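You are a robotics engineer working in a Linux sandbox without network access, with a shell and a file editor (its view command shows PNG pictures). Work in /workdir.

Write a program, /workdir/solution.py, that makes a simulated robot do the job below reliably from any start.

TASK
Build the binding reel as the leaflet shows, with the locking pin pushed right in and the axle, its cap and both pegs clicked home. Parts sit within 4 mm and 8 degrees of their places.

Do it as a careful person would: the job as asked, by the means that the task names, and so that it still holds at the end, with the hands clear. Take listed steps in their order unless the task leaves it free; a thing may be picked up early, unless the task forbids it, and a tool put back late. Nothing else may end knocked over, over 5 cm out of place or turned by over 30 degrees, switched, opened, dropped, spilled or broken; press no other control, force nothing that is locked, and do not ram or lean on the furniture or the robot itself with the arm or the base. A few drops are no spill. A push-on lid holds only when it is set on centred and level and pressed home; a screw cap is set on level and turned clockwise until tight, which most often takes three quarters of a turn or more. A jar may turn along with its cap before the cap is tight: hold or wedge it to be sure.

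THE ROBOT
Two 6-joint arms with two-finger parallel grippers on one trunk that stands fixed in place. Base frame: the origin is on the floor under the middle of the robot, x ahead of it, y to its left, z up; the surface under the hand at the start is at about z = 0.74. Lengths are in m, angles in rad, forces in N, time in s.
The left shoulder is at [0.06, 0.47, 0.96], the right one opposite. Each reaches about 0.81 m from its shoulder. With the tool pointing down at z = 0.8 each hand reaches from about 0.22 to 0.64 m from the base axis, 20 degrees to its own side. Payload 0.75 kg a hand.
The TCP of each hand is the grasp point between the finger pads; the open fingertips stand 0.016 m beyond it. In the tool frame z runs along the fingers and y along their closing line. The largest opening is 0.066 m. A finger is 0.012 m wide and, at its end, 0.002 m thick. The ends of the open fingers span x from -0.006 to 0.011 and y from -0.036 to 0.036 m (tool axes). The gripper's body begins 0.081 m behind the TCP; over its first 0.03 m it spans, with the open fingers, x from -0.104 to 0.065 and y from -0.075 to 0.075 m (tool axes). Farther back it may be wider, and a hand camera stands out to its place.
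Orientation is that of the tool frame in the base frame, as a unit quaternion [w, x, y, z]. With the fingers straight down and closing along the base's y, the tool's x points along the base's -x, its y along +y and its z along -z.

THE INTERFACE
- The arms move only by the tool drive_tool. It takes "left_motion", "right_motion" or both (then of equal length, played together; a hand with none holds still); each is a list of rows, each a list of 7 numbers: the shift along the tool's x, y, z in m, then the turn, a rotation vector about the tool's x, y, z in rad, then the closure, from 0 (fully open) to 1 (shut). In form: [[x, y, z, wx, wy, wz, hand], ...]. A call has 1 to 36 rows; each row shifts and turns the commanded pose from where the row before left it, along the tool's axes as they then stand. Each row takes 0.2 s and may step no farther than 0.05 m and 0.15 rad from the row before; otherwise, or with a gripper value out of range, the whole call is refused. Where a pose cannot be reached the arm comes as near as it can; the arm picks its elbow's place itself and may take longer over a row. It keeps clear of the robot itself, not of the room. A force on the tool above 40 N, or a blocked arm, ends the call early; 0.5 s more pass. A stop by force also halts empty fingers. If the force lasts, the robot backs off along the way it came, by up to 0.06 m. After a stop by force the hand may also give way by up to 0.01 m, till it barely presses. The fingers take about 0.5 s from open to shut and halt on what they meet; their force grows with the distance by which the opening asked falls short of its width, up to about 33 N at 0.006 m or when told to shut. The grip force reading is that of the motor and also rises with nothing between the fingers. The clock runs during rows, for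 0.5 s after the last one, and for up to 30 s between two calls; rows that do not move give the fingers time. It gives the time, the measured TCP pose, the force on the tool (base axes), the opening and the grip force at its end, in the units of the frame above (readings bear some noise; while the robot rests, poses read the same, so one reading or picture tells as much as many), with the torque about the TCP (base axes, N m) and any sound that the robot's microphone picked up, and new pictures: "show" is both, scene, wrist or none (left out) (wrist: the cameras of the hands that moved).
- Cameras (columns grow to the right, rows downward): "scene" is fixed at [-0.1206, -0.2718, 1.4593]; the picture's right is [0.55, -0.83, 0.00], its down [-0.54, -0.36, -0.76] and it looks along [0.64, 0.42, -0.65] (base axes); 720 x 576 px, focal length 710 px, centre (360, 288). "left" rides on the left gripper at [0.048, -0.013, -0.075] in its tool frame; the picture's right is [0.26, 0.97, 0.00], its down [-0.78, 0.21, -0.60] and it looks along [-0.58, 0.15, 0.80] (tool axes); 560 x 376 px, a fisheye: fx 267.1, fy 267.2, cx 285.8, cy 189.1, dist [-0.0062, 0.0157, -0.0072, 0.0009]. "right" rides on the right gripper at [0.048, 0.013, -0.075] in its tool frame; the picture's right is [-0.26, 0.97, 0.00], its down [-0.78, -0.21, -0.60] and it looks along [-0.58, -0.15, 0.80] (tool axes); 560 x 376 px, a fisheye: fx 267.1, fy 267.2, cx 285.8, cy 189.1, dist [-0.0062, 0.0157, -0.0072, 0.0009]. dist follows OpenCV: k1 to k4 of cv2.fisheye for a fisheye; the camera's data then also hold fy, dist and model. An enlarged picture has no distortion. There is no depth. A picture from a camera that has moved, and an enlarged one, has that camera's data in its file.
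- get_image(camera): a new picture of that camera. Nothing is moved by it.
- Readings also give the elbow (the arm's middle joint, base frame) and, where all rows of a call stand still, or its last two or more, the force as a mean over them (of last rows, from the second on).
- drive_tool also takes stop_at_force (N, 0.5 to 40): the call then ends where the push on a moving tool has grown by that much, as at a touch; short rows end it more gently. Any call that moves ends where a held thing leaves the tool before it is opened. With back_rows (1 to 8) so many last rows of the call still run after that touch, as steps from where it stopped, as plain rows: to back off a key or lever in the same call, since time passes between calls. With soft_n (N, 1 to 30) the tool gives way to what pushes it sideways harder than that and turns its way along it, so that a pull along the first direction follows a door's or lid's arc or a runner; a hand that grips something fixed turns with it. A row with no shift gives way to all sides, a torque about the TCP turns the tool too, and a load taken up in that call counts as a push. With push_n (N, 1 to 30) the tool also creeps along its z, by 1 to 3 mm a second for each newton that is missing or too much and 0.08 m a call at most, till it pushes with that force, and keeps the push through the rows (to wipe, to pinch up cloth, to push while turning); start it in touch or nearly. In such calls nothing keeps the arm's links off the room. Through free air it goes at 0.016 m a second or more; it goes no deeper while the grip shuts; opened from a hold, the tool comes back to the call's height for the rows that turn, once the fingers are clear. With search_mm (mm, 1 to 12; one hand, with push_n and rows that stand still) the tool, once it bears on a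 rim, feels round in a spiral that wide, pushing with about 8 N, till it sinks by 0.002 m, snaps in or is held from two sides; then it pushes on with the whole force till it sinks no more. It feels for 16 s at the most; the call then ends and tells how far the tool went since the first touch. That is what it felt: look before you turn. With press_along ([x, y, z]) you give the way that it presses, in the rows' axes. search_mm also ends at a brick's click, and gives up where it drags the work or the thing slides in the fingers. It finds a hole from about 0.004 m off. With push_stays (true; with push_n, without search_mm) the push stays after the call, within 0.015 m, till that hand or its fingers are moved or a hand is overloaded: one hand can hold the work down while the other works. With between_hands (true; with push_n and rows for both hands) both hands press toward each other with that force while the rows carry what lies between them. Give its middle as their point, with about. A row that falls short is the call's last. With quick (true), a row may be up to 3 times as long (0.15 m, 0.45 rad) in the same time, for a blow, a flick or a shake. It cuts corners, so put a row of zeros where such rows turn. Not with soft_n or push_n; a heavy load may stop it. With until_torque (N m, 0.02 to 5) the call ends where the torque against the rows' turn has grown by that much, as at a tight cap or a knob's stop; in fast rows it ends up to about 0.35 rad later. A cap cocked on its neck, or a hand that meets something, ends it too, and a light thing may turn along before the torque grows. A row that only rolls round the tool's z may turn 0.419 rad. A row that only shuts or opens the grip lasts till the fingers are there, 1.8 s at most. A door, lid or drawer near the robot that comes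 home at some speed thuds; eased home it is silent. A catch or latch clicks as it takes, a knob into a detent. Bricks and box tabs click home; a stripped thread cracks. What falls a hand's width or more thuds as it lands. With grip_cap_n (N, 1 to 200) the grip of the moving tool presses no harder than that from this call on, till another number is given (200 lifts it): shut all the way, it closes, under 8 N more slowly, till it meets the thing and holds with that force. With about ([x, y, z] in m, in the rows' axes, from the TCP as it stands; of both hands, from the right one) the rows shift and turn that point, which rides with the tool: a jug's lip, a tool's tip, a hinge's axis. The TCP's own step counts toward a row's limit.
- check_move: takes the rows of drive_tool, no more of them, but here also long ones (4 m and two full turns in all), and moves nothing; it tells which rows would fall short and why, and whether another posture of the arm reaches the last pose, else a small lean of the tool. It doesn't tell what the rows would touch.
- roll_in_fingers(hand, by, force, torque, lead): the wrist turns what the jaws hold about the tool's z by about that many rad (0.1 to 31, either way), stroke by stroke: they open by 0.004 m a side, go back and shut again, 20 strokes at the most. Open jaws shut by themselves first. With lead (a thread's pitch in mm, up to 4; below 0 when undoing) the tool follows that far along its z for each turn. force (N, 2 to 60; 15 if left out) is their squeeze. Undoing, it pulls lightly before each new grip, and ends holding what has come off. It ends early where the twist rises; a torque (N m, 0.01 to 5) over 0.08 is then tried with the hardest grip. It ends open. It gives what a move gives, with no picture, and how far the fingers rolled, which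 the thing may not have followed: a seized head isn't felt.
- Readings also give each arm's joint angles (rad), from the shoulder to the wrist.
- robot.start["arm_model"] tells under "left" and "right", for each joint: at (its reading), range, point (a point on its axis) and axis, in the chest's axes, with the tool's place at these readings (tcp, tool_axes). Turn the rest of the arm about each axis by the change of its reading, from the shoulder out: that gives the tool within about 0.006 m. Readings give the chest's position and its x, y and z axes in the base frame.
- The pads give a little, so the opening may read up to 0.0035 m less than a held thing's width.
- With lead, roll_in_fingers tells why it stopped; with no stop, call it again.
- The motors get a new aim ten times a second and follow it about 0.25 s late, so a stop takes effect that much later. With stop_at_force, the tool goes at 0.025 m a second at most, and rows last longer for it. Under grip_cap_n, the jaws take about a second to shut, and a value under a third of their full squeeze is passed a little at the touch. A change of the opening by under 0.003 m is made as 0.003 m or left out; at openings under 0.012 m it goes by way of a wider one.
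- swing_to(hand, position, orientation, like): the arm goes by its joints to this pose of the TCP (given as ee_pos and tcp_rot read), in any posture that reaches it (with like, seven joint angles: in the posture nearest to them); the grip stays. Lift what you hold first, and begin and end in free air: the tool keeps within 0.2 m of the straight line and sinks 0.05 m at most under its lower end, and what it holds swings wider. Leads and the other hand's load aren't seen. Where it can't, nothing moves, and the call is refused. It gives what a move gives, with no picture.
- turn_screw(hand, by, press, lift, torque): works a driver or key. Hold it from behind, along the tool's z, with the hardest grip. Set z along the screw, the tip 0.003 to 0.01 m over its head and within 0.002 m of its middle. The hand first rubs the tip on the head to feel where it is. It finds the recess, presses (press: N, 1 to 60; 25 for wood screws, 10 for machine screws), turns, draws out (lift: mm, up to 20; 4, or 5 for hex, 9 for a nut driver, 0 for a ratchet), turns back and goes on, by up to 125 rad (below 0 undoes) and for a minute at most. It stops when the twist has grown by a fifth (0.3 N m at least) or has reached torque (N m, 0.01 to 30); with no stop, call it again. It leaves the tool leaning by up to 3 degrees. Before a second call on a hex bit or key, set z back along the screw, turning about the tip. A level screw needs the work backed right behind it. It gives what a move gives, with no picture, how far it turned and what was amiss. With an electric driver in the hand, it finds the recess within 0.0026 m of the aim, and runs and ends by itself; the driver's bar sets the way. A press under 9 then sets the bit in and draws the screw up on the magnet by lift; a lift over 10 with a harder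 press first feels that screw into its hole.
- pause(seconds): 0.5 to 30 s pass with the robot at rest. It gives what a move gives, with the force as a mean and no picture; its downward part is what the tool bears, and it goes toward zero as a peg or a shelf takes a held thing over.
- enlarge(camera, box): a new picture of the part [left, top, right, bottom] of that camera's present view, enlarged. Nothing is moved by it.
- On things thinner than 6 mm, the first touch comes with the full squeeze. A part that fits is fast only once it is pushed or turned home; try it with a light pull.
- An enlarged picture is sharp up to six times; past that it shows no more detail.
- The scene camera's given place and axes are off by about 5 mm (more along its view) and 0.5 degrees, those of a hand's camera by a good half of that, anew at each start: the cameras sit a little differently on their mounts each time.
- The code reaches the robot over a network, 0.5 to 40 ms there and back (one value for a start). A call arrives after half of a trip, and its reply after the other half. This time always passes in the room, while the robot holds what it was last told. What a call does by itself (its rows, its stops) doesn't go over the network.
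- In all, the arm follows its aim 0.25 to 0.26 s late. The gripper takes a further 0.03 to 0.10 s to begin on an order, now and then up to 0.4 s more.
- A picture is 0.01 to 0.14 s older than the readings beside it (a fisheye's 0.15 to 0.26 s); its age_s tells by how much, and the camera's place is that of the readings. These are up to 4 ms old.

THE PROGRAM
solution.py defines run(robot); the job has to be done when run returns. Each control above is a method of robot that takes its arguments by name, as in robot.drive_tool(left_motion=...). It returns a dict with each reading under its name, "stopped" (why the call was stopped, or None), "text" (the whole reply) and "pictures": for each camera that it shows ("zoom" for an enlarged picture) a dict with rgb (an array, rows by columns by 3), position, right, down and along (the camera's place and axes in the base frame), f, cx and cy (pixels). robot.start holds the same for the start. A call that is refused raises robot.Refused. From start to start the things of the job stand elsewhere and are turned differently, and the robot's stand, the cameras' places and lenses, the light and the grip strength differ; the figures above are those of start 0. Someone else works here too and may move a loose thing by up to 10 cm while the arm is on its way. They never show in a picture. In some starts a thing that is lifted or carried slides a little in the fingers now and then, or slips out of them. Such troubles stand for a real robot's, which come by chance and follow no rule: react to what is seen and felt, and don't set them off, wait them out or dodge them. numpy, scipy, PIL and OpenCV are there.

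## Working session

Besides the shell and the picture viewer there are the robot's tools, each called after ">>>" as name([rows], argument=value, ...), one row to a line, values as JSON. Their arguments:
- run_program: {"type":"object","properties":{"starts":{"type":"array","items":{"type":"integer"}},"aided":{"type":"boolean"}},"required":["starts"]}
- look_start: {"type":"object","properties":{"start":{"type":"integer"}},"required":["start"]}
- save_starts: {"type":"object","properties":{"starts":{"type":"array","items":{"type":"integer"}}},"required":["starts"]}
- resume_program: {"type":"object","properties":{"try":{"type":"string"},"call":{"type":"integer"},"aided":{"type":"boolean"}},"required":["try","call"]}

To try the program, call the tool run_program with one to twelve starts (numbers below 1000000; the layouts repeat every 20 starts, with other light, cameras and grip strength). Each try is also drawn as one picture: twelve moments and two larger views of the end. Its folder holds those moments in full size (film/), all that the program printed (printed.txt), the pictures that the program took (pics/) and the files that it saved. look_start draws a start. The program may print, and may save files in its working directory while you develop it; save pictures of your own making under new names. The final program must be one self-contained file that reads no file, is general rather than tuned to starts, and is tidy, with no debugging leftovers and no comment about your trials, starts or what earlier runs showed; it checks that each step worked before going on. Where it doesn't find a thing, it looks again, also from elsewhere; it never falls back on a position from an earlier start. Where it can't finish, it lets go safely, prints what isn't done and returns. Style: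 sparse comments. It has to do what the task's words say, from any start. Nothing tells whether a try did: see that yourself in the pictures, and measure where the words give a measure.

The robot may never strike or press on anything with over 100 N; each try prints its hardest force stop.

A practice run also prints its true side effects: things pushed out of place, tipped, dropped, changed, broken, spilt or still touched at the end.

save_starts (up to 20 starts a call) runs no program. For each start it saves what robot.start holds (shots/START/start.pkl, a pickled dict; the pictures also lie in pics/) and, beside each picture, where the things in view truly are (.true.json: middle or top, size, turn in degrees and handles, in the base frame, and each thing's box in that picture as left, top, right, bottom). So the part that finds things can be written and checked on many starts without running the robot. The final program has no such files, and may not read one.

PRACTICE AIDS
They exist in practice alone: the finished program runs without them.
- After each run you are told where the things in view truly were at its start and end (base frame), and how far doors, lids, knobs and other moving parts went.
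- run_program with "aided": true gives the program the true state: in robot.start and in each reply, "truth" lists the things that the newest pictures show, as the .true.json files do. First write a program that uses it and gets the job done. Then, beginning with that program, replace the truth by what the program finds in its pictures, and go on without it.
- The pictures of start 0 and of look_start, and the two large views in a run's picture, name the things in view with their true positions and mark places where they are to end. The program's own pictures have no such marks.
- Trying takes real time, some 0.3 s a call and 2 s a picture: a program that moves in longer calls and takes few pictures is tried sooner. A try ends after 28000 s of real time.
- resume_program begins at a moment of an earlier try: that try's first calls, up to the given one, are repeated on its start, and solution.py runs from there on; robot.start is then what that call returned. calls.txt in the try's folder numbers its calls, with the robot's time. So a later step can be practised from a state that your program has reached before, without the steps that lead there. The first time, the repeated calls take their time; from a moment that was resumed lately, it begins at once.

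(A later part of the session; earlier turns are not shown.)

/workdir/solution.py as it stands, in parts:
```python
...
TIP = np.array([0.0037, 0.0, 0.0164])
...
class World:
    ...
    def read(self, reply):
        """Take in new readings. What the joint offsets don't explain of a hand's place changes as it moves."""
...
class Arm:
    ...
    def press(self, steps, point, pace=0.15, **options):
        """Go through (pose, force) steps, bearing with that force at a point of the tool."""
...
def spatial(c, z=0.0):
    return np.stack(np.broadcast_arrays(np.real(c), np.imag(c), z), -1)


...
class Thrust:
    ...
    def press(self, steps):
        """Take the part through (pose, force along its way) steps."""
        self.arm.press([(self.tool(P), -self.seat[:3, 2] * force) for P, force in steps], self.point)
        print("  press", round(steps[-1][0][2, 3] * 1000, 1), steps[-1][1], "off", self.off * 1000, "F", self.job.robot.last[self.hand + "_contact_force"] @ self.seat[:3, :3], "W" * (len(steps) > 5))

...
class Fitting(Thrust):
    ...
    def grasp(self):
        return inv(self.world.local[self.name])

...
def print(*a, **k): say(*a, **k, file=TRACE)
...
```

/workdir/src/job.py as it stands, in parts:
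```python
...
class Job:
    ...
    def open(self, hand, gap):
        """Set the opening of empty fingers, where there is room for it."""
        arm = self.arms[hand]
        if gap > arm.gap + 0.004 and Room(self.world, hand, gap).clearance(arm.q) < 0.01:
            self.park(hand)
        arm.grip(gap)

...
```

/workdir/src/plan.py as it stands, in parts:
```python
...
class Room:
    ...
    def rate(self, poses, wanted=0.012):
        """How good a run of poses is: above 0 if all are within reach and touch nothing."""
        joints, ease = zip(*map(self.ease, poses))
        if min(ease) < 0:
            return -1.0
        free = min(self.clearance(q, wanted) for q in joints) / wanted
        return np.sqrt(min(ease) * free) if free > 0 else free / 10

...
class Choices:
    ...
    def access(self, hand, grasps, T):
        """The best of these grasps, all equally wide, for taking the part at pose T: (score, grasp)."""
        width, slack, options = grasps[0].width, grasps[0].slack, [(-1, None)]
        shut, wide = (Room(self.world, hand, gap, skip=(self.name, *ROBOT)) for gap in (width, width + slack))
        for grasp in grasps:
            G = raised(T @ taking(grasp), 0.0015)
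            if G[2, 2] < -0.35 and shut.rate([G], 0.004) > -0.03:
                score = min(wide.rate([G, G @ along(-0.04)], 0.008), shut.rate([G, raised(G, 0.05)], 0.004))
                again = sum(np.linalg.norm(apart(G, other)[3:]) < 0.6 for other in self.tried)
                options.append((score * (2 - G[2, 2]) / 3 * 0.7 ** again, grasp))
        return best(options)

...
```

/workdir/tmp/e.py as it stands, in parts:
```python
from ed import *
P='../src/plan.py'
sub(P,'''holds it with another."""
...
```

```bash
cd /workdir && cat src/job.py
```

```text
NOWHERE = pose((0.39, 0.2, -1))
LOOKOUTS = [np.array([x, y, TABLE]) for x in (0.36, 0.54) for y in np.arange(-0.25, 0.7, 0.22)]


def distance(A, B):
    return np.linalg.norm(apart(A, B) * (1, 1, 1, 0.12, 0.12, 0.12))


class Job:
    def __init__(self, robot):
        self.robot, self.world = robot, World(robot.start)
        self.eyes = Eyes(robot, self.world)
        self.arms = {hand: Arm(robot, self.world, hand) for hand in SIDE}
        self.width, self.worker, self.found, self.passes, self.tried = {}, "left", None, 0, []
        for name in (*SUPPORTS, *PARTS):
            self.world.put(name, None, NOWHERE, doubt(1, 1))
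        for name, part in PARTS.items():
            if part.cradle is not None:
                self.world.put(name, part.tray, part.cradle,
                               carried(doubt((1.5, 1.5, 0.5), (1, 1, 4)), pose(R=part.cradle[:3, :3].T)))

    def holds(self, hand):
        return any(self.world.parent[name] == hand for name in PARTS)

    def rest_joints(self, hand):
        return self.world.joints_for(hand, aim((0.3, 0.47 * SIDE[hand] - 0.05, 1.04), -Z, Y))

    def route(self, hand, path):
        arm = self.arms[hand]
        arm.haven = None
        arm.follow(path, 0.6 if self.holds(hand) else 1)
        arm.haven = arm.pose

    def travel(self, hand, q, alone=False):
        """Move through free air; if there is no direct way, the other arm makes room and this one goes by its rest."""
        for mover in (None, hand) if alone else (None, OTHER[hand], hand):
            path = mover and Room(self.world, mover).route(self.rest_joints(mover))
            if path:
                self.route(mover, path)
            free = Room(self.world, hand, skip=SHAPES).clearance(q, 0.04, -0.02) > 0.02 or mover or alone
            path = free and Room(self.world, hand).route(q)
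            if path:
                return self.route(hand, path)
        raise Trouble(f"no free way for the {hand} arm")

    def go(self, hand, T):
        self.travel(hand, self.arms[hand].joints(T))

    def park(self, hand, alone=False):
        if np.abs(self.arms[hand].q - self.rest_joints(hand)).max() > 0.1:
            self.travel(hand, self.rest_joints(hand), alone)

    def open(self, hand, gap):
        """Set the opening of empty fingers, where there is room for it."""
        arm = self.arms[hand]
        if gap > arm.gap + 0.004 and Room(self.world, hand, gap).clearance(arm.q) < 0.01:
            self.park(hand)
        arm.grip(gap)

    def spot(self, name):
        return at(self.world.pose(name), SHAPES[name].middle), SHAPES[name].radius * 1.1 + 0.008

    def vantage(self, target, distance, shapes=(), way=-Z, hands=SIDE):
        """Bring a camera, if it can be that of a free hand, to look at a point about that way; gives the hand."""
        for hand in sorted(hands, key=lambda hand: (self.holds(hand), SIDE[hand] * (0.06 - target[1]))):
            if np.linalg.norm(self.arms[OTHER[hand]].pose[:2, 3] - target[:2]) < 0.3:
                self.park(OTHER[hand])
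            if not self.holds(hand) and self.arms[hand].gap < 0.05:
                self.open(hand, OPENING)
            path = plan_view(self.world, hand, target, distance, shapes, lambda sight: max(sight @ way, 0.05) ** 2)
            if path:
                self.route(hand, path)
                return hand

    def make_sure(self, name):
        """Find a thing once more from close by."""
        for way in (-Z, unit(X - Z)):
            middle, radius = self.spot(name)
            hand = self.vantage(middle, 0.32 if name in SUPPORTS else 0.17, [name], way)
            if hand:
                self.eyes.look(hand, [other for other in SUPPORTS if other != name and self.world.pose(other)[2, 3] > 0])
                if self.eyes.confirm(hand, name, middle, radius):
                    return True
        return False

    def search(self, name, near):
        """Look for a thing with the scene camera, then with the hands' cameras, first near a point and then all over."""
        print("SEARCH", name, near)
        for hand in SIDE:
            self.park(hand)
        world, near, old, tried = self.world, np.r_[near[:2], TABLE], self.world.pose(name), []
        targets = [near] + sorted(LOOKOUTS, key=lambda target: np.linalg.norm(target - near))
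        views = [(near, unit(way)) for way in (Y - Z, -Y - Z, X - Z)]
        for view in [None, (near, -Z), *[(target, -Z) for target in targets[1:3]], *views, *[(t, -Z) for t in targets[3:]]]:
            camera = self.vantage(view[0], 0.3, way=view[1]) if view else "scene"
            sightings = self.eyes.sightings(camera, name, *field_for(world, name)) if camera else []
            for T in [world.pose(camera + " camera") @ seen.pose for seen in sightings[:1 if view is None else 2]]:
                if all(np.linalg.norm(at(T, SHAPES[name].middle) - other) > 0.02 for other in tried):
                    tried.append(at(T, SHAPES[name].middle))
                    self.eyes.suppose(name, T)
                    if self.make_sure(name):
                        self.found = name
                        return
                    world.put(name, None, old, doubt(1, 1))
        raise Trouble(f"the {name} is nowhere to be seen")

    def survey(self):
        """Find the trays, the base and the bar. Seeing them from several sides also measures the arms' errors."""
        for hand in SIDE:
            self.arms[hand].grip(OPENING)
            self.eyes.calibrate(hand)
        for name, y in (("green tray", -0.1), ("red tray", 0.5), ("base", 0.2)):
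            self.search(name, (0.45, y))
        self.eyes.look("scene", SUPPORTS)
        for hand in ("right", "left"):
            if self.vantage(self.spot("base")[0], 0.32, ["base"], unit(-SIDE[hand] * Y - 0.7 * Z), [hand]):
                self.eyes.look(hand, SUPPORTS)
        self.search("bar", self.spot("red tray")[0])
        self.park("left")
        self.eyes.look("scene", SUPPORTS)

    def slide_base(self):
        """Push the base round with the fingertips, to where both hands can work on it."""
        world = self.world
        for _ in range(40):
            goal, B = base_station(world), world.pose("base")
            rooms = {hand: Room(world, hand) for hand in SIDE}
            print("base off", apart(B, goal)[[0, 1, 5]] * MM[[0, 1, 5]], round(station_rating(rooms, B), 2), round(station_rating(rooms, goal), 2))
            if (distance(B, goal) < 0.035 and self.askew() < 0.25
                    and station_rating(rooms, B) > min(station_rating(rooms, goal) - 0.12, 0.7)):
                return
            plan = plan_shove(world, goal, [hand for hand in SIDE if not self.holds(hand)])
            if not plan:
                break
            try:
                self.shove(*plan)
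            except Trouble as trouble:
                self.recover(trouble)
                self.search("base", self.spot("base")[0])
        if self.askew() > 0.45:
            raise Trouble("the base won't go where both hands reach it")

    def askew(self):
        return abs(wrap(yaw_of(self.world.pose("base")) - 3.02))

    def shove(self, shove, hand, T):
        world, arm, B = self.world, self.arms[hand], self.world.pose("base")
        self.park(OTHER[hand])
        arm.grip(0)
        self.go(hand, pose(spatial(-0.012 * track(*planar(B), shove, 0)[1], 0.05)) @ T)
        world.loosen("base", doubt((1, 1, 0), (0, 0, 0.5)))
        if not self.eyes.look(hand, ["base"]) and not self.eyes.look("scene", ["base"]):
            raise Trouble("the base isn't where it was")
        T, (place, yaw) = level(world.pose("base")) @ inv(level(B)) @ T, planar(world.pose("base"))
        begin, ahead = track(place, yaw, shove, 0)
        arm.line(pose(spatial(-0.012 * ahead)) @ T)
        arm.line(T, 0.3)
        drag, part = BASE_DRAG / np.hypot(1, (np.conj(shove.point) * shove.force).imag / BASE_RADIUS), 0
        for _ in range(10):
            wanted = min(part + 0.012 / shove.length, 1)
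            point, ahead = track(place, yaw, shove, wanted)
            goal = pose(spatial(point - begin)) @ T
            stopped = arm.press([(goal, spatial(drag * ahead))], TIP, 0.2)["stopped"]
            lag = (at(goal, TIP) - at(arm.pose, TIP)) @ spatial(ahead)
            travel = (np.conj(ahead) * (track(place, yaw, shove, wanted + 1e-3)[0] - point)).real * 1e3
            part, drag = wanted - lag / travel, drag + np.clip(lag / 0.006, -1, 2)
            print("    step", round(wanted, 2), "lag", round(lag * 1000, 1), "z", round((at(arm.pose, TIP)[2] - TABLE) * 1000), "drag", round(drag, 1), self.robot.last[hand + "_contact_force"])
            if stopped or drag > 16 or (1 - part) * travel < 0.004:
                break
        print("  shove", hand, np.round(shove, 3), T[:3, 2], "part", round(part, 2), "strain", round(strain(hand, point, ahead), 2))
        place, yaw = shoved(place, yaw, shove, max(part, 0))
        world.put("base", None, flat(place.real, place.imag, TABLE, yaw), doubt((7, 7, 0.3), (0.1, 0.1, 4)))
        arm.line(pose(spatial(-0.01 * ahead)) @ arm.pose)
        arm.leave(raised(arm.pose, 0.06))
        if not any("base" in self.eyes.look(camera, ["base", *OWNER], firm=0.4) for camera in (hand, "scene")):
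            raise Trouble("the base didn't slide as expected")
        print("  miss", step_of(flat(place.real, place.imag, TABLE, yaw), world.pose("base"))[[0, 1, 5]] * MM[[0, 1, 5]], "of", np.degrees(wrap(yaw - yaw_of(B))).round())

    def look_at(self, camera, name, spot=None):
        """Look at a part together with what carries or takes it; gives the names of those that were seen."""
        names = [name]
        while names[0] != "base":
            names.insert(0, PARTS[names[0]].host)
        return self.eyes.look(camera, names, [spot or self.spot(name)])

    def gripping(self, hand):
        return abs(self.world.gap[hand] - self.width[hand]) < 0.0035

    def check_grip(self, hand, name):
        if not self.gripping(hand):
            raise Slip(f"the {name} isn't in the fingers")

    def fetch(self, name):
        """Take a part from where it lies, or out of the other hand."""
        world, giver = self.world, self.world.parent[name]
        if giver in SIDE:
            choice = Choices(world, name).hand_over()[1]
            if not choice:
                raise Trouble(f"the {name} can't be passed from hand to hand")
            self.go(giver, choice[0])
            hand, grasp = OTHER[giver], choice[1]
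        else:
            choice = Choices(world, name, self.tried).pick(world.pose(name))[1]
            if not choice:
                raise Trouble(f"the {name} lies where the fingers can't take it")
            hand, grasp = choice
            self.park(OTHER[hand])
        print("fetch", name, "from", giver, hand, (world.pose(name) @ taking(grasp))[:3, 2], grasp.slack, grasp.skew)
        arm, self.width[hand] = self.arms[hand], grasp.width - 0.001
        self.open(hand, grasp.width + (min(grasp.slack, 0.014) if giver in SIDE else grasp.slack))
        self.go(hand, world.pose(name) @ taking(grasp) @ along(-standoff(name, grasp.pose)))
        if giver in SIDE:
            world.shake(name)
            self.eyes.look(giver, [name], [self.spot(name)])
        seen = self.eyes.look(hand, [giver] * (giver in SUPPORTS) + [name], [self.spot(name)])
        if name not in seen and self.found != name and giver not in SIDE:
            return self.search(name, self.spot(name)[0])
        if giver not in SIDE and Choices(world, name).access(hand, [grasp], world.pose(name))[0] < -0.02:
            print("  replan")
            return
        self.found = None
        self.pinch(hand, name, grasp)
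        if giver in SIDE:
            arm.haven = None
            self.arms[giver].grip(self.width[giver] + 0.008)
            self.arms[giver].leave(self.arms[giver].pose @ along(-0.06))
        else:
            arm.leave(raised(arm.pose, 0.05 + 0.04 * abs(grasp.skew)))
        self.check_grip(hand, name)
        self.eyes.look(hand, [name], [self.spot(name)])
        print("  in hand", step_of(inv(grasp.pose), world.local[name]) * MM)

    def hook(self, arm, T, up):
        """Shut the fingers on a flat wheel, one of them in its bore."""
        self.tried.append(T)
        arm.line(pose(0.009 * up) @ T, 0.3)
        arm.trim(pose(0.0055 * up) @ T, TIP, 0.0007)
        arm.press([(pose(0.002 * up) @ T, 0 * Z), (T, -4 * up)], TIP)
        arm.grip(0)
        # The fingertip needs time to slide to where it jams.
        arm.press([(pose(0.005 * up) @ arm.pose, 0 * Z)], TIP, 0.01)

    def pinch(self, hand, name, grasp):
        """Go the last of the way to a part and shut the fingers on it."""
        world, arm, P = self.world, self.arms[hand], self.world.pose(name)
        if grasp.slack == SNUG:
            self.hook(arm, P @ grasp.pose, P[:3, 2] * np.sign(P[2, 2]))
        else:
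            arm.line(P @ taking(grasp) @ along(-0.004), 0.3)
            arm.trim(P @ taking(grasp), TIP, 0.001, tries=6)
            arm.grip(0)
        print("  gap", arm.gap, "off", step_of(P @ taking(grasp), arm.pose) * MM)
        if not (self.gripping(hand) or grasp.skew and arm.gap > grasp.width):
            arm.grip(max(arm.gap, grasp.width) + min(grasp.slack, 0.014))
            world.loosen(name, 9 * world.play(name))
            raise Slip(f"the fingers missed the {name}")
        world.attach(name, hand)
        world.local[name] = inv(grasp.pose) @ taking(grasp) @ world.local[name]
        tips = grasp.pose @ pose(TIP)
        world.loosen(name, carried(doubt((1.5, 3, 1.5), (4, 3, 4)), tips) * (3 if grasp.skew else 1))
        centred = np.linalg.inv(carried(doubt((50, 0.4, 50), (1.5, 50, 1.5)), tips))
        world.observe(hand, name, Fit(inv(grasp.pose), centred, np.zeros(6), 1, 1, 0))

    def hold_down(self, hand, target):
        """Press the base on the table with shut fingertips, so that it stands a push from the side."""
        arm = self.arms[hand]
        arm.grip(0)
        T, path = plan_hold_down(self.world, hand, target)
        if not path:
            raise Trouble("no room to hold the base down")
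        print("hold down", at(inv(self.world.pose("base")) @ T, TIP), T[:3, 2])
        self.route(hand, path)
        arm.line(raised(T, 0.003), 0.3)
        for force in (4, 9, 13, 17, 21):
            if arm.press([(raised(T, -0.002), -Z * force)], TIP)[hand + "_contact_force"][2] > 19:
                break
        print("  holding", self.robot.last[hand + "_contact_force"], apart(arm.pose, T) * MM)
        return arm

    def spin(self, name):
        """How a part is turned about its line, where that matters."""
        seat = self.world.pose(PARTS[name].host) @ place_on_host(name, PARTS[name].place)
        return spun((name == "crank disc") * yaw_of(inv(seat) @ self.world.pose(name)))

    def assume(self, name, proud):
        """Take it that a part is on the line to its seat, that far out."""
        part = PARTS[name]
        seat = place_on_host(name, part.place) @ self.spin(name)
        self.world.put(name, part.host, seat @ along(proud), doubt((0.4, 0.4, 2), (1, 1, 8 if name in WHEELS else 0.5)))
        self.world.shake("base", part.host, *["post"] * (part.host == "axle"))
        for other in WHEELS:
            if self.world.parent[other] == part.host and other != name and self.proud(other) > proud + 0.001:
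                self.world.local[other] = self.world.local[other] @ along(proud - self.proud(other))

    def proud(self, name):
        """How far a part stands out from its seat."""
        return (inv(place_on_host(name, PARTS[name].place)) @ self.world.local[name])[2, 3]

    def review(self, name):
        """See where on its line a part is that has been let go of; tells whether it is there at all."""
        if [camera for camera in (self.worker, "scene") if name in self.look_at(camera, name)]:
            return True
        believed, (middle, radius) = self.proud(name), self.spot(name)
        for way in (-Y - Z, X - Z, Y - Z):
            hand = self.vantage(middle, 0.17, [name], unit(way))
            if hand and name in self.look_at(hand, name):
                return True
            pics = hand and self.eyes.shoot(hand, [(middle, radius + PARTS[name].stroke / 2)])
            for proud in np.arange(0, PARTS[name].stroke, 0.008) if hand else ():
                self.assume(name, proud)
                if self.eyes.measure(hand, pics, name):
                    return True
            self.assume(name, believed)
        return False

    def lose(self, name):
        near = self.spot(name)[0]
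        self.world.put(name, None, NOWHERE, doubt(1, 1))
        self.search(name, near)

    def recover(self, trouble=None):
        """Take both hands back to free air."""
        if trouble:
            print(f"Trying again: {trouble}.")
        for arm in self.arms.values():
            try:
                arm.relax()
                if arm.haven is not None:
                    arm.leave(arm.haven)
            except Trouble:
                arm.haven = None

    def take_stock(self, name):
        """Look afresh at the base, at what it carries and at the part whose turn it is."""
        self.search("base", self.spot("base")[0])
        built = self.world.family("base")
        self.world.shake(*built)
        self.eyes.look("scene", built, [self.spot("base")])
        if self.world.parent[name] in (None, *OWNER):
            self.lose(name)

    def next_step(self, name, count, pushes):
        """Do what a part needs next; tells whether it is home."""
        world, part, parent = self.world, PARTS[name], self.world.parent[name]
        if parent in SIDE and not self.gripping(parent):
            self.lose(name)
        elif parent in SIDE:
            score, place = plan_place(world, parent, name, Grasp(inv(world.local[name]), world.gap[parent]))
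            print("place", name, round(score, 2), score > 0 and (world.pose("base") @ place @ inv(world.local[name]))[:3, 2])
            if score > 0:
                Fitting(self, parent, name, place).run(count)
            else:
                self.passes += 1
                if self.passes > 4:
                    raise Trouble(f"neither hand can bring the {name} to its place")
                self.fetch(name)
        elif world.pose(name)[2, 3] < 0:
            self.lose(name)
        elif parent != part.host:
            self.fetch(name)
        elif not self.review(name):
            self.lose(name)
        else:
            proud = self.proud(name)
            print("  proud", proud * 1000, step_of(place_on_host(name, part.place), world.local[name]) * MM, world.clicks > count)
            if name in CLICKS:
                home = world.clicks > count
            else:
                home = proud < (0.03 if name == "roll" else 0.0015 + 0.0005 * len(pushes))
            if home:
                return True
            if len(pushes) > 6:
                raise Trouble(f"the {name} won't go home")
            pushes.append(proud)
            Push(self, name).run(count)

    def mount(self, name):
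        count, pushes, troubles, self.passes, self.tried = self.world.clicks, [], [], 0, []
        for _ in range(70):
            try:
                if self.next_step(name, count, pushes):
                    return
            except Trouble as trouble:
                troubles.append(str(trouble))
                if troubles.count(str(trouble)) > (13 if isinstance(trouble, Slip) else 2):
                    raise
                self.recover(trouble)
                if troubles.count(str(trouble)) % 3 == 2 and not (isinstance(trouble, Slip) and self.world.parent[name] in SIDE):
                    self.take_stock(name)
        raise Trouble(f"the {name} won't go home")

    def put_down(self, hand, name):
        arm = self.arms[hand]
        score, T = plan_put_down(self.world, hand, name)
        if score > 0:
            self.go(hand, raised(T, 0.05))
            arm.line(T, 0.2)
            arm.grip(arm.gap + 0.012)
            self.world.attach(name, None)
            arm.leave(raised(arm.pose, 0.06))

    def finish(self):
        """Lay down what is still held and take the hands out of the way."""
        for hand in SIDE:
            try:
                for name in PARTS:
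                    if self.world.parent[name] == hand:
                        self.put_down(hand, name)
                self.park(hand)
            except Trouble as trouble:
                print(f"The {hand} hand stays where it is: {trouble}.")


def run(robot):
    job, undone = Job(robot), list(PARTS)
    try:
        job.survey()
        job.slide_base()
        while undone:
            job.mount(undone[0])
            undone.pop(0)
    except (Trouble, robot.Refused) as trouble:
        print(f"Giving up: {trouble}. Not in place: {', '.join(undone)}.")
        job.recover()
    job.finish()
```

```bash
cd /workdir && cat src/arm.py; cat exp/dev.py
```

```text
OPENING = 0.066
# For each joint: N m/rad, and in rad the usual and greatest lag by friction, the lag at rest and the least step.
STIFFNESS = np.array([64, 200, 170, 52, 90, 6.0])
SLACK = np.array([2.5, 13, 5, 3, 4.5, 4]) / 1000
BAND = np.array([4.5, 18, 11, 7, 7, 7]) / 1000
SAG = np.array([0, -8, 0, 0, -4, 0]) / 1000
JUMP = np.array([2.5, 2.5, 2.5, 5, 5, 6]) / 1000


class Trouble(Exception):
    pass


class Slip(Trouble):
    pass


class Arm:
    """Drives one arm by its joints and makes up for their friction and give."""

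    def __init__(self, robot, world, hand):
        self.robot, self.world, self.hand = robot, world, hand
        self.aim, self.closure, self.haven = self.q.copy(), 0.0, None

    @property
    def q(self):
        return self.world.q[self.hand]

    @property
    def pose(self):
        return self.world.pose(self.hand)

    @property
    def gap(self):
        return self.world.gap[self.hand]

    def joints(self, T):
        q = self.world.joints_for(self.hand, T)
        if q is None:
            raise Trouble(f"the {self.hand} hand can't reach that far")
        return q

    def drive(self, aims=(), rest=0, pace=1.0, **options):
        rows, last = [], self.aim
        for goal in aims:
            reach = np.abs(jacobian(self.hand, last)[:3] * (goal - last)).sum() / 0.05 + np.abs(goal - last).sum() / 0.15
            path = [fk(self.hand, q) for q in np.linspace(last, goal, int(3 * reach / pace) + 2)]
            begin = path[0]
            for T, after in zip(path[1:], path[2:] + [None]):
                d = None if after is None else step_of(begin, after) / pace
                if d is None or np.linalg.norm(d[:3]) > 0.045 or np.linalg.norm(d[3:]) > 0.14:
                    rows.append([*map(float, step_of(begin, T)), self.closure])
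                    begin = T
            last = goal
        rows += [[0.0] * 6 + [self.closure]] * rest
        self.aim = last.copy()
        for i in range(0, len(rows), 36):
            reply = self.robot.drive_tool(**{self.hand + "_motion": rows[i:i + 36]}, **options)
            self.world.read(reply)
            if "out of reach" in reply["text"]:
                self.aim = self.q + SAG
                raise Trouble(f"the {self.hand} arm fell short")
            if reply["stopped"]:
                self.aim = self.q.copy()
                break
        return reply

    def follow(self, path, pace=1.0, tries=4):
        """Move through free air along these joint angles."""
        way = np.clip((path[-1] - [self.q, *path][max(len(path) - 4, 0)]) / 0.01, -1, 1)
        lags = [SAG + SLACK * np.clip((b - a) / 0.005, -1, 1) for a, b in zip([self.q, *path], path)]
        gap, reply = self.gap, self.drive(np.add(path, lags), 1, pace)
        if reply["stopped"]:
            if "left the tool" not in reply["stopped"]:
                raise Trouble(f"the {self.hand} arm was stopped: {reply['stopped']}")
            # A thing held by its rim may be reported lost while the fingers still have it.
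            if not tries or abs(self.gap - gap) > 0.002:
                raise Slip(f"the {self.hand} hand lost its load")
            reached = np.argmin(np.linalg.norm(np.subtract(path, self.q), axis=1))
            return self.follow(path[min(reached + 1, len(path) - 1):], pace, tries - 1)
        # The robot's own aim is not told, so the lag that shows corrects what is believed of it.
        excess = self.aim - self.q - lags[-1]
        self.aim -= np.where(np.abs(way) == 1, excess - np.clip(excess / 2, -0.003, 0.003), 0)

    def line(self, T, pace=0.5):
        start = self.pose
        d = apart(T, start)
        n = int(max(np.linalg.norm(d[:3]) / 0.02, np.linalg.norm(d[3:]) / 0.1)) + 1
        self.follow([self.joints(nudged(start, d * i / n)) for i in range(1, n + 1)], pace)

    def leave(self, T):
        """End a piece of close work at a pose in free air."""
        self.line(T, 0.3)
        self.haven = None

    def trim(self, T, point, within, loose=None, tries=10):
        """Bring a point of the tool to where it is at pose T, by joints whose least step helps; ends at a touch."""
        if np.linalg.norm(apart(T, self.pose) * (1, 1, 1, 0.1, 0.1, 0.1)) > 0.008:
            self.line(T, 0.3)
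        weight = np.diag([1, 1, 1, 0.04, 0.04, 0.04])
        if loose is not None:
            weight[:3, :3] -= 0.7 * np.outer(loose, loose)
        boost = np.zeros(6)
        for _ in range(tries):
            error = weight @ apart(T @ pose(point), self.pose @ pose(point))
            if np.linalg.norm(error) < within:
                break
            J = jacobian(self.hand, self.q + self.world.offsets[self.hand])
            J[:3] += np.cross(J[3:].T, self.pose[:3, :3] @ point).T
            J = weight @ J
            options = []
            for chosen in (np.arange(1, 64)[:, None] >> np.arange(6) & 1) > 0:
                step = np.zeros(6)
                step[chosen] = np.linalg.lstsq(np.vstack([J[:, chosen], 0.01 * np.eye(6)[chosen][:, chosen]]),
                                               np.r_[error, np.zeros(chosen.sum())], None)[0]
                step = np.sign(step) * np.maximum(np.abs(step), JUMP)
                options.append((-((error - J @ step) ** 2).sum() - ((J * JUMP * 0.6 * chosen) ** 2).sum(), step))
            step, before = best(options)[1], self.q
            way = np.sign(step)
            resting = self.q + SAG + np.clip(self.aim - self.q - SAG, -0.5 * SLACK, 0.5 * SLACK)
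            reply = self.drive([np.where(way, self.q + step + SAG + way * SLACK + boost * (boost * way > 0), resting)], 1)
            if reply["stopped"] or np.linalg.norm(reply[self.hand + "_contact_force"]) > 15:
                self.relax()
                break
            self.aim = self.q + SAG + np.clip(self.aim - self.q - SAG, -BAND, BAND)
            boost = np.where(way * (self.q - before) < 0.4 * np.abs(step), boost * (boost * way > 0) + way * 0.002, 0)
            boost = np.clip(boost, SLACK - BAND - 0.002, BAND - SLACK + 0.002)
        return np.linalg.norm(weight @ apart(T @ pose(point), self.pose @ pose(point)))

    def give(self, force, point=(0, 0, 0), torque=(0, 0, 0)):
        """How far the joints' aims must lead for the tool to exert this force and torque."""
        torque = torque + np.cross(self.pose[:3, :3] @ point, force)
        return jacobian(self.hand, self.q + self.world.offsets[self.hand]).T @ np.r_[force, torque] / STIFFNESS

    def press(self, steps, point, pace=0.15, **options):
        """Go through (pose, force) steps, bearing with that force at a point of the tool."""
        aims, last = [], self.q
        for T, force in steps:
            q = self.joints(T)
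            aims.append(q + SAG + SLACK * np.clip((q - last) / 0.003, -1, 1) + self.give(force, point))
            last = q
        return self.drive(aims, 1, pace, **options)

    def relax(self):
        return self.drive([self.q + SAG], 1)

    def grip(self, gap):
        self.closure = float(np.clip(1 - gap / OPENING, 0, 1))
        return self.drive(rest=3)


import pickle, time, os
np.set_printoptions(suppress=True, precision=2, linewidth=200)
say, TRACE = print, open("trace.txt", "w", buffering=1)
def print(*a, **k): say(*a, **k, file=TRACE)
T0 = time.time()
MM = np.array([1e3] * 3 + [57.3] * 3)
TRUE = {"reel base": "base", "reel post": "post", "locking pin": "pin", "binding roll": "roll", "guide bar": "bar",
        "reel axle": "axle", "axle cap": "cap", "guide peg": "peg", "green parts tray": "green tray", "red parts tray": "red tray"}


class Spy:
    """Development wrapper: counts calls and keeps replies."""
    def __init__(self, robot, n=0):
        self.r, self.n, self.start, self.Refused, self.truth, self.log = robot, n, robot.start, robot.Refused, {}, []
        self.note(robot.start)

    def note(self, reply):
        for t in reply.get("truth") or []:
            self.truth[TRUE.get(t["name"], t["name"])] = dict(t, n=self.n)
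        if "t" in reply:
            self.last = reply

    def __getattr__(self, name):
        if name.startswith("__"): raise AttributeError(name)
        def call(**kw):
            self.n += 1
            if time.time() - T0 > 4700 or self.last["t"] > 3500: raise TimeoutError("dev limit")
            reply = getattr(self.r, name)(**kw)
            self.note(reply)
            self.log.append((self.n, name, kw, {k: v for k, v in reply.items() if k != "pictures"}))
            odd = [l for l in reply["text"].split("\n") if not l.startswith(("t:", "left_e", "right_e", "left_mean", "right_mean", "left_tcp", "right_tcp", "left_con", "right_con", "left_mom", "right_mom", "left_fin", "right_fin", "left_grip_f", "right_grip_f", "left_joint", "right_joint", "chest", "left joints", "right joints", "stops so far"))] if "t" in reply else []
            if odd: print("   #%d" % self.n, name, odd, reply["stopped"] or "")
            return reply
        return call

    def __getstate__(self):
        return {}


def true_flat(spy, name):
    t = spy.truth[name]
    yaw = np.radians(t["yaw"])
    if "tray" in name: yaw = wrap(2 * (yaw + np.pi / 2)) / 2
    return flat(t["centre"][0], t["centre"][1], TABLE, yaw)


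def overlay(pic, items, others=()):
    im = np.ascontiguousarray(np.clip(pic.rgb, 0, 255).astype(np.uint8)[..., ::-1])
    for k, (shape, M) in enumerate(items):
        e = visible_edges(pic, shape, M, [o for j, o in enumerate(items) if j != k] + list(others), 4.0)
        if len(e["p"]):
            o, s = edge_peaks(pic, e, 3, 1)
            for p, oo, ss in zip(e["px"], o[:, 0], s[:, 0]):
                x, y = np.round(p).astype(int)
                im[y:y + 2, x:x + 2] = (0, 255, 0) if abs(oo) < 1.5 and ss > .15 else (255, 0, 255)
    return im


_match, _look, _shoot, _find, _mount, _slide, _survey, _init = Eyes.match, Eyes.look, Eyes.shoot, Eyes.sightings, Job.mount, Job.slide_base, Job.survey, Job.__init__
def match(self, camera, pics, name, *a, **k):
    M = self.world.between(camera + " camera", name)[0]
    f = _match(self, camera, pics, name, *a, **k)
    d = step_of(M, f.pose) * MM if f else 0
    self.notes.append(f"{name} {f.share:.2f}/{f.firm:.2f}/{f.support:.0f} {np.linalg.norm(d[:3]):.1f}mm {np.linalg.norm(d[3:]):.1f}d" if f else name + " -")
    return f
def small(w): return dict(w.__dict__, P=w.P.astype(np.float32))
def shoot(self, camera, *a, **k):
    self.notes = []
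    pics = _shoot(self, camera, *a, **k)
    os.makedirs("looks", exist_ok=True)
    jpg = lambda p: cv2.imencode(".jpg", np.clip(p.rgb, 0, 255).round().astype(np.uint8)[..., ::-1], [cv2.IMWRITE_JPEG_QUALITY, 97, cv2.IMWRITE_JPEG_SAMPLING_FACTOR, cv2.IMWRITE_JPEG_SAMPLING_FACTOR_444])[1]
    pickle.dump((camera, self.world.__dict__, [dict(p.__dict__, rgb=jpg(p), tone=None) for p in pics]), open("looks/%04d.pkl" % self.robot.n, "wb"))
    return pics
def look(self, camera, *a, **k):
    seen = _look(self, camera, *a, **k)
    print(f" #{self.robot.n} {camera[0]}:", "; ".join(self.notes))
    pickle.dump(small(self.world), open("looks/%04d.after" % self.robot.n, "wb"))
    return seen
def find(self, camera, name, *a, **k):
    seen = _find(self, camera, name, *a, **k)
    t = self.robot.truth.get("peg" if "peg" in name else name); V = self.world.pose(camera + " camera")
    print(f" #{self.robot.n} find {camera[0]} {name} {bool(seen)}", *[f"{f.share:.2f}/{f.firm:.2f}/{f.support:.0f} {(at(V @ f.pose, SHAPES[name].middle) * 1000).round()}" for f in seen[:3]], "true", t and t["centre"], t and t.get("tilt"))
    return seen
_confirm = Eyes.confirm
def confirm(self, *a):
    ok = _confirm(self, *a)
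    pickle.dump(small(self.world), open("looks/%04d.after" % self.robot.n, "wb"))
    return ok
Eyes.confirm = confirm
def stamp(job, tag):
    print(f"== {tag} call {job.robot.n} t {job.robot.last['t']} real {time.time() - T0:.0f} cpu {time.process_time():.0f}")
def mount(self, name):
    try: _mount(self, name)
    finally: truly(self, name); stamp(self, name)
def slide(self):
    _slide(self); stamp(self, "slid")
def survey(self):
    _survey(self); stamp(self, "survey")
def init(self, robot):
    _init(self, Spy(robot)); JOBS.append(self)
JOBS = []
Eyes.match, Eyes.look, Eyes.shoot, Eyes.sightings, Job.mount, Job.slide_base, Job.survey, Job.__init__ = match, look, shoot, find, mount, slide, survey, init


def truly(job, name):
    spy = job.robot
    if "base" not in spy.truth: return
    B = true_flat(spy, "base")
    t = spy.truth.get("peg" if "peg" in name else name)
    if t: print("  TRUE", name, "age", spy.n - t["n"], (at(inv(B), t["centre"]) - at(PARTS[name].place, SHAPES[name].middle)) * 1000, "tilt", t["tilt"], "base", spy.truth["base"]["centre"], spy.truth["base"]["yaw"])


_run = run
def run(robot):
    import traceback
    try:
        _run(robot)
        say(*[l[:150] for l in open("trace.txt") if l.startswith(("Giving", "Trying"))][-4:], "END")
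    except BaseException:
        print(traceback.format_exc()); say("FAILED", traceback.format_exc().split("\n")[-2])
    pickle.dump(JOBS[0].robot.log, open("log.pkl", "wb"))
    stamp(JOBS[0], "end")
```

```bash
cd /workdir && cp -r src src_ctx13a && python3 - <<'EOF'
p='src/plan.py'; s=open(p).read()
a="            if G[2, 2] < -0.35 and shut.rate([G], 0.004) > -0.03:"
assert s.count(a)==1
s=s.replace(a,"            if G[2, 2] < (-0.55 if grasp.skew else -0.35) and shut.rate([G], 0.004) > -0.03:")
open(p,'w').write(s)
p='src/job.py'; s=open(p).read()
a="""            stopped = arm.press([(goal, spatial(drag * ahead))], TIP, 0.2)["stopped"]
"""
b="""            reply = arm.press([(goal, spatial(drag * ahead))], TIP, 0.2)
            blocked = reply["stopped"] or np.linalg.norm(reply[hand + "_contact_force"]) > 25
"""
assert s.count(a)==1
s=s.replace(a,b)
a="            if stopped or drag > 16 or"
assert s.count(a)==1
s=s.replace(a,"            if blocked or drag > 16 or")
open(p,'w').write(s)
EOF
./build.sh && wc solution.py && head -40 solution.py && grep -n "print(" solution.py; grep -n "MM\b\|robot.last\|truth\|open(\"\|pickle\|import" solution.py; python3 -m pyflakes solution.py 2>&1 | head
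```

```text
  2312  14799 115110 solution.py
"""Builds the binding reel of the leaflet with two soft arms.

Models of all parts are fitted to the edges in the pictures, and one filter keeps their poses together with the errors
of the arms and cameras. The base is slid to where both hands reach it. Then each part is fetched, lined up, led in,
pressed till it clicks where it has to, and looked at before the next one's turn.
"""
import copy
import itertools
from collections import namedtuple
from functools import cached_property, lru_cache

import numpy as np
import cv2
from scipy import fft
from scipy.spatial import ConvexHull
from scipy.spatial.transform import Rotation

X, Y, Z = np.eye(3)


def best(options):
    """The (score, choice) pair with the highest score."""
    return max(options, key=lambda pair: pair[0])


def rot(v):
    return cv2.Rodrigues(np.asarray(v, float).reshape(3))[0]


def rotvec(R):
    return Rotation.from_matrix(R).as_rotvec()


def unit(v):
    v = np.asarray(v, float)
    return v / (np.linalg.norm(v, axis=-1, keepdims=True) + 1e-12)


def pose(p=(0, 0, 0), R=None):
    T = np.eye(4)
2213:            print(f"Trying again: {trouble}.")
2298:                print(f"The {hand} hand stays where it is: {trouble}.")
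2310:        print(f"Giving up: {trouble}. Not in place: {', '.join(undone)}.")
7:import copy
8:import itertools
9:from collections import namedtuple
10:from functools import cached_property, lru_cache
12:import numpy as np
13:import cv2
14:from scipy import fft
15:from scipy.spatial import ConvexHull
16:from scipy.spatial.transform import Rotation
python3.13: No module named pyflakes
```

```bash
cd /workdir && grep -n "#" solution.py | cut -c1-200; python3 - <<'EOF'
import ast,re,collections
s=open('/workdir/solution.py').read()
t=ast.parse(s)
words=collections.Counter(re.findall(r'[A-Za-z_][A-Za-z_0-9]*',s))
for n in ast.walk(t):
    if isinstance(n,(ast.FunctionDef,ast.ClassDef)) and words[n.name]<2: print('unused def',n.name)
for n in t.body:
    if isinstance(n,ast.Assign):
        for x in ast.walk(n.targets[0]):
            if isinstance(x,ast.Name) and words[x.id]<2: print('unused const',x.id)
# unused locals
for f in ast.walk(t):
    if isinstance(f,ast.FunctionDef):
        st={x.id for x in ast.walk(f) if isinstance(x,ast.Name) and isinstance(x.ctx,ast.Store)}
        ld={x.id for x in ast.walk(f) if isinstance(x,ast.Name) and isinstance(x.ctx,ast.Load)}
        u=st-ld-{'_'}
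        args={a.arg for a in f.args.args}-ld-{'self'}
        if u or args: print(f.name,u,args)
# undefined names
import builtins
defined=set(dir(builtins))
for x in ast.walk(t):
    if isinstance(x,ast.Name) and isinstance(x.ctx,ast.Store): defined.add(x.id)
    if isinstance(x,(ast.FunctionDef,ast.ClassDef)): defined.add(x.name)
    if isinstance(x,ast.arg): defined.add(x.arg)
    if isinstance(x,ast.alias): defined.add((x.asname or x.name).split('.')[0])
    if isinstance(x,ast.ExceptHandler) and x.name: defined.add(x.name)
print('undefined',{x.id for x in ast.walk(t) if isinstance(x,ast.Name) and x.id not in defined})
print(max(len(l) for l in s.split('\n')))
EOF
```

```text
293:# Hue range in degrees and least saturation; steel mirrors its surroundings and has no colour.
309:        # Where red is overexposed, warm colours turn paler and yellower.
435:# share: of the edge points that match; firm: the same for the shift that they bear out least.
488:    # The points of one edge share their errors, both of the picture and of the shape's measures.
584:    # The cradles' blocks: middle, half size and top, in mm.
641:# Each part goes in along its -z: where it waits, its place on the base, and how far from that it first engages.
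787:# For each joint: N m/rad, and in rad the usual and greatest lag by friction, the lag at rest and the least step.
861:            # A thing held by its rim may be reported lost while the fingers still have it.
866:        # The robot's own aim is not told, so the lag that shows corrects what is believed of it.
1045:# The directions, in a thing's own frame, that may point down when it lies loose.
1058:    # It ends before the leaflet, whose drawings look like parts.
1280:# The hand's pose on a part, the width held, how much wider the fingers open, the point that it may turn about,
1281:# and the angle by which the part swings into line between the fingers as it is lifted.
1313:# In the part's frame: how it is best taken, how else if it lies awkwardly, and how it may be turned about its z.
1344:# How far short of their seats the fingers must let go of parts, and how far from the axle wheels are pushed.
1558:# On the table's plane, points and directions are complex numbers.
1737:        # The post leans back under a push, which tilts the axle's hole upward.
1772:        # A part that stands askew is met at its end, and drawn into line only under pressure.
2132:        # The fingertip needs time to slide to where it jams.
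undefined set()
134
```

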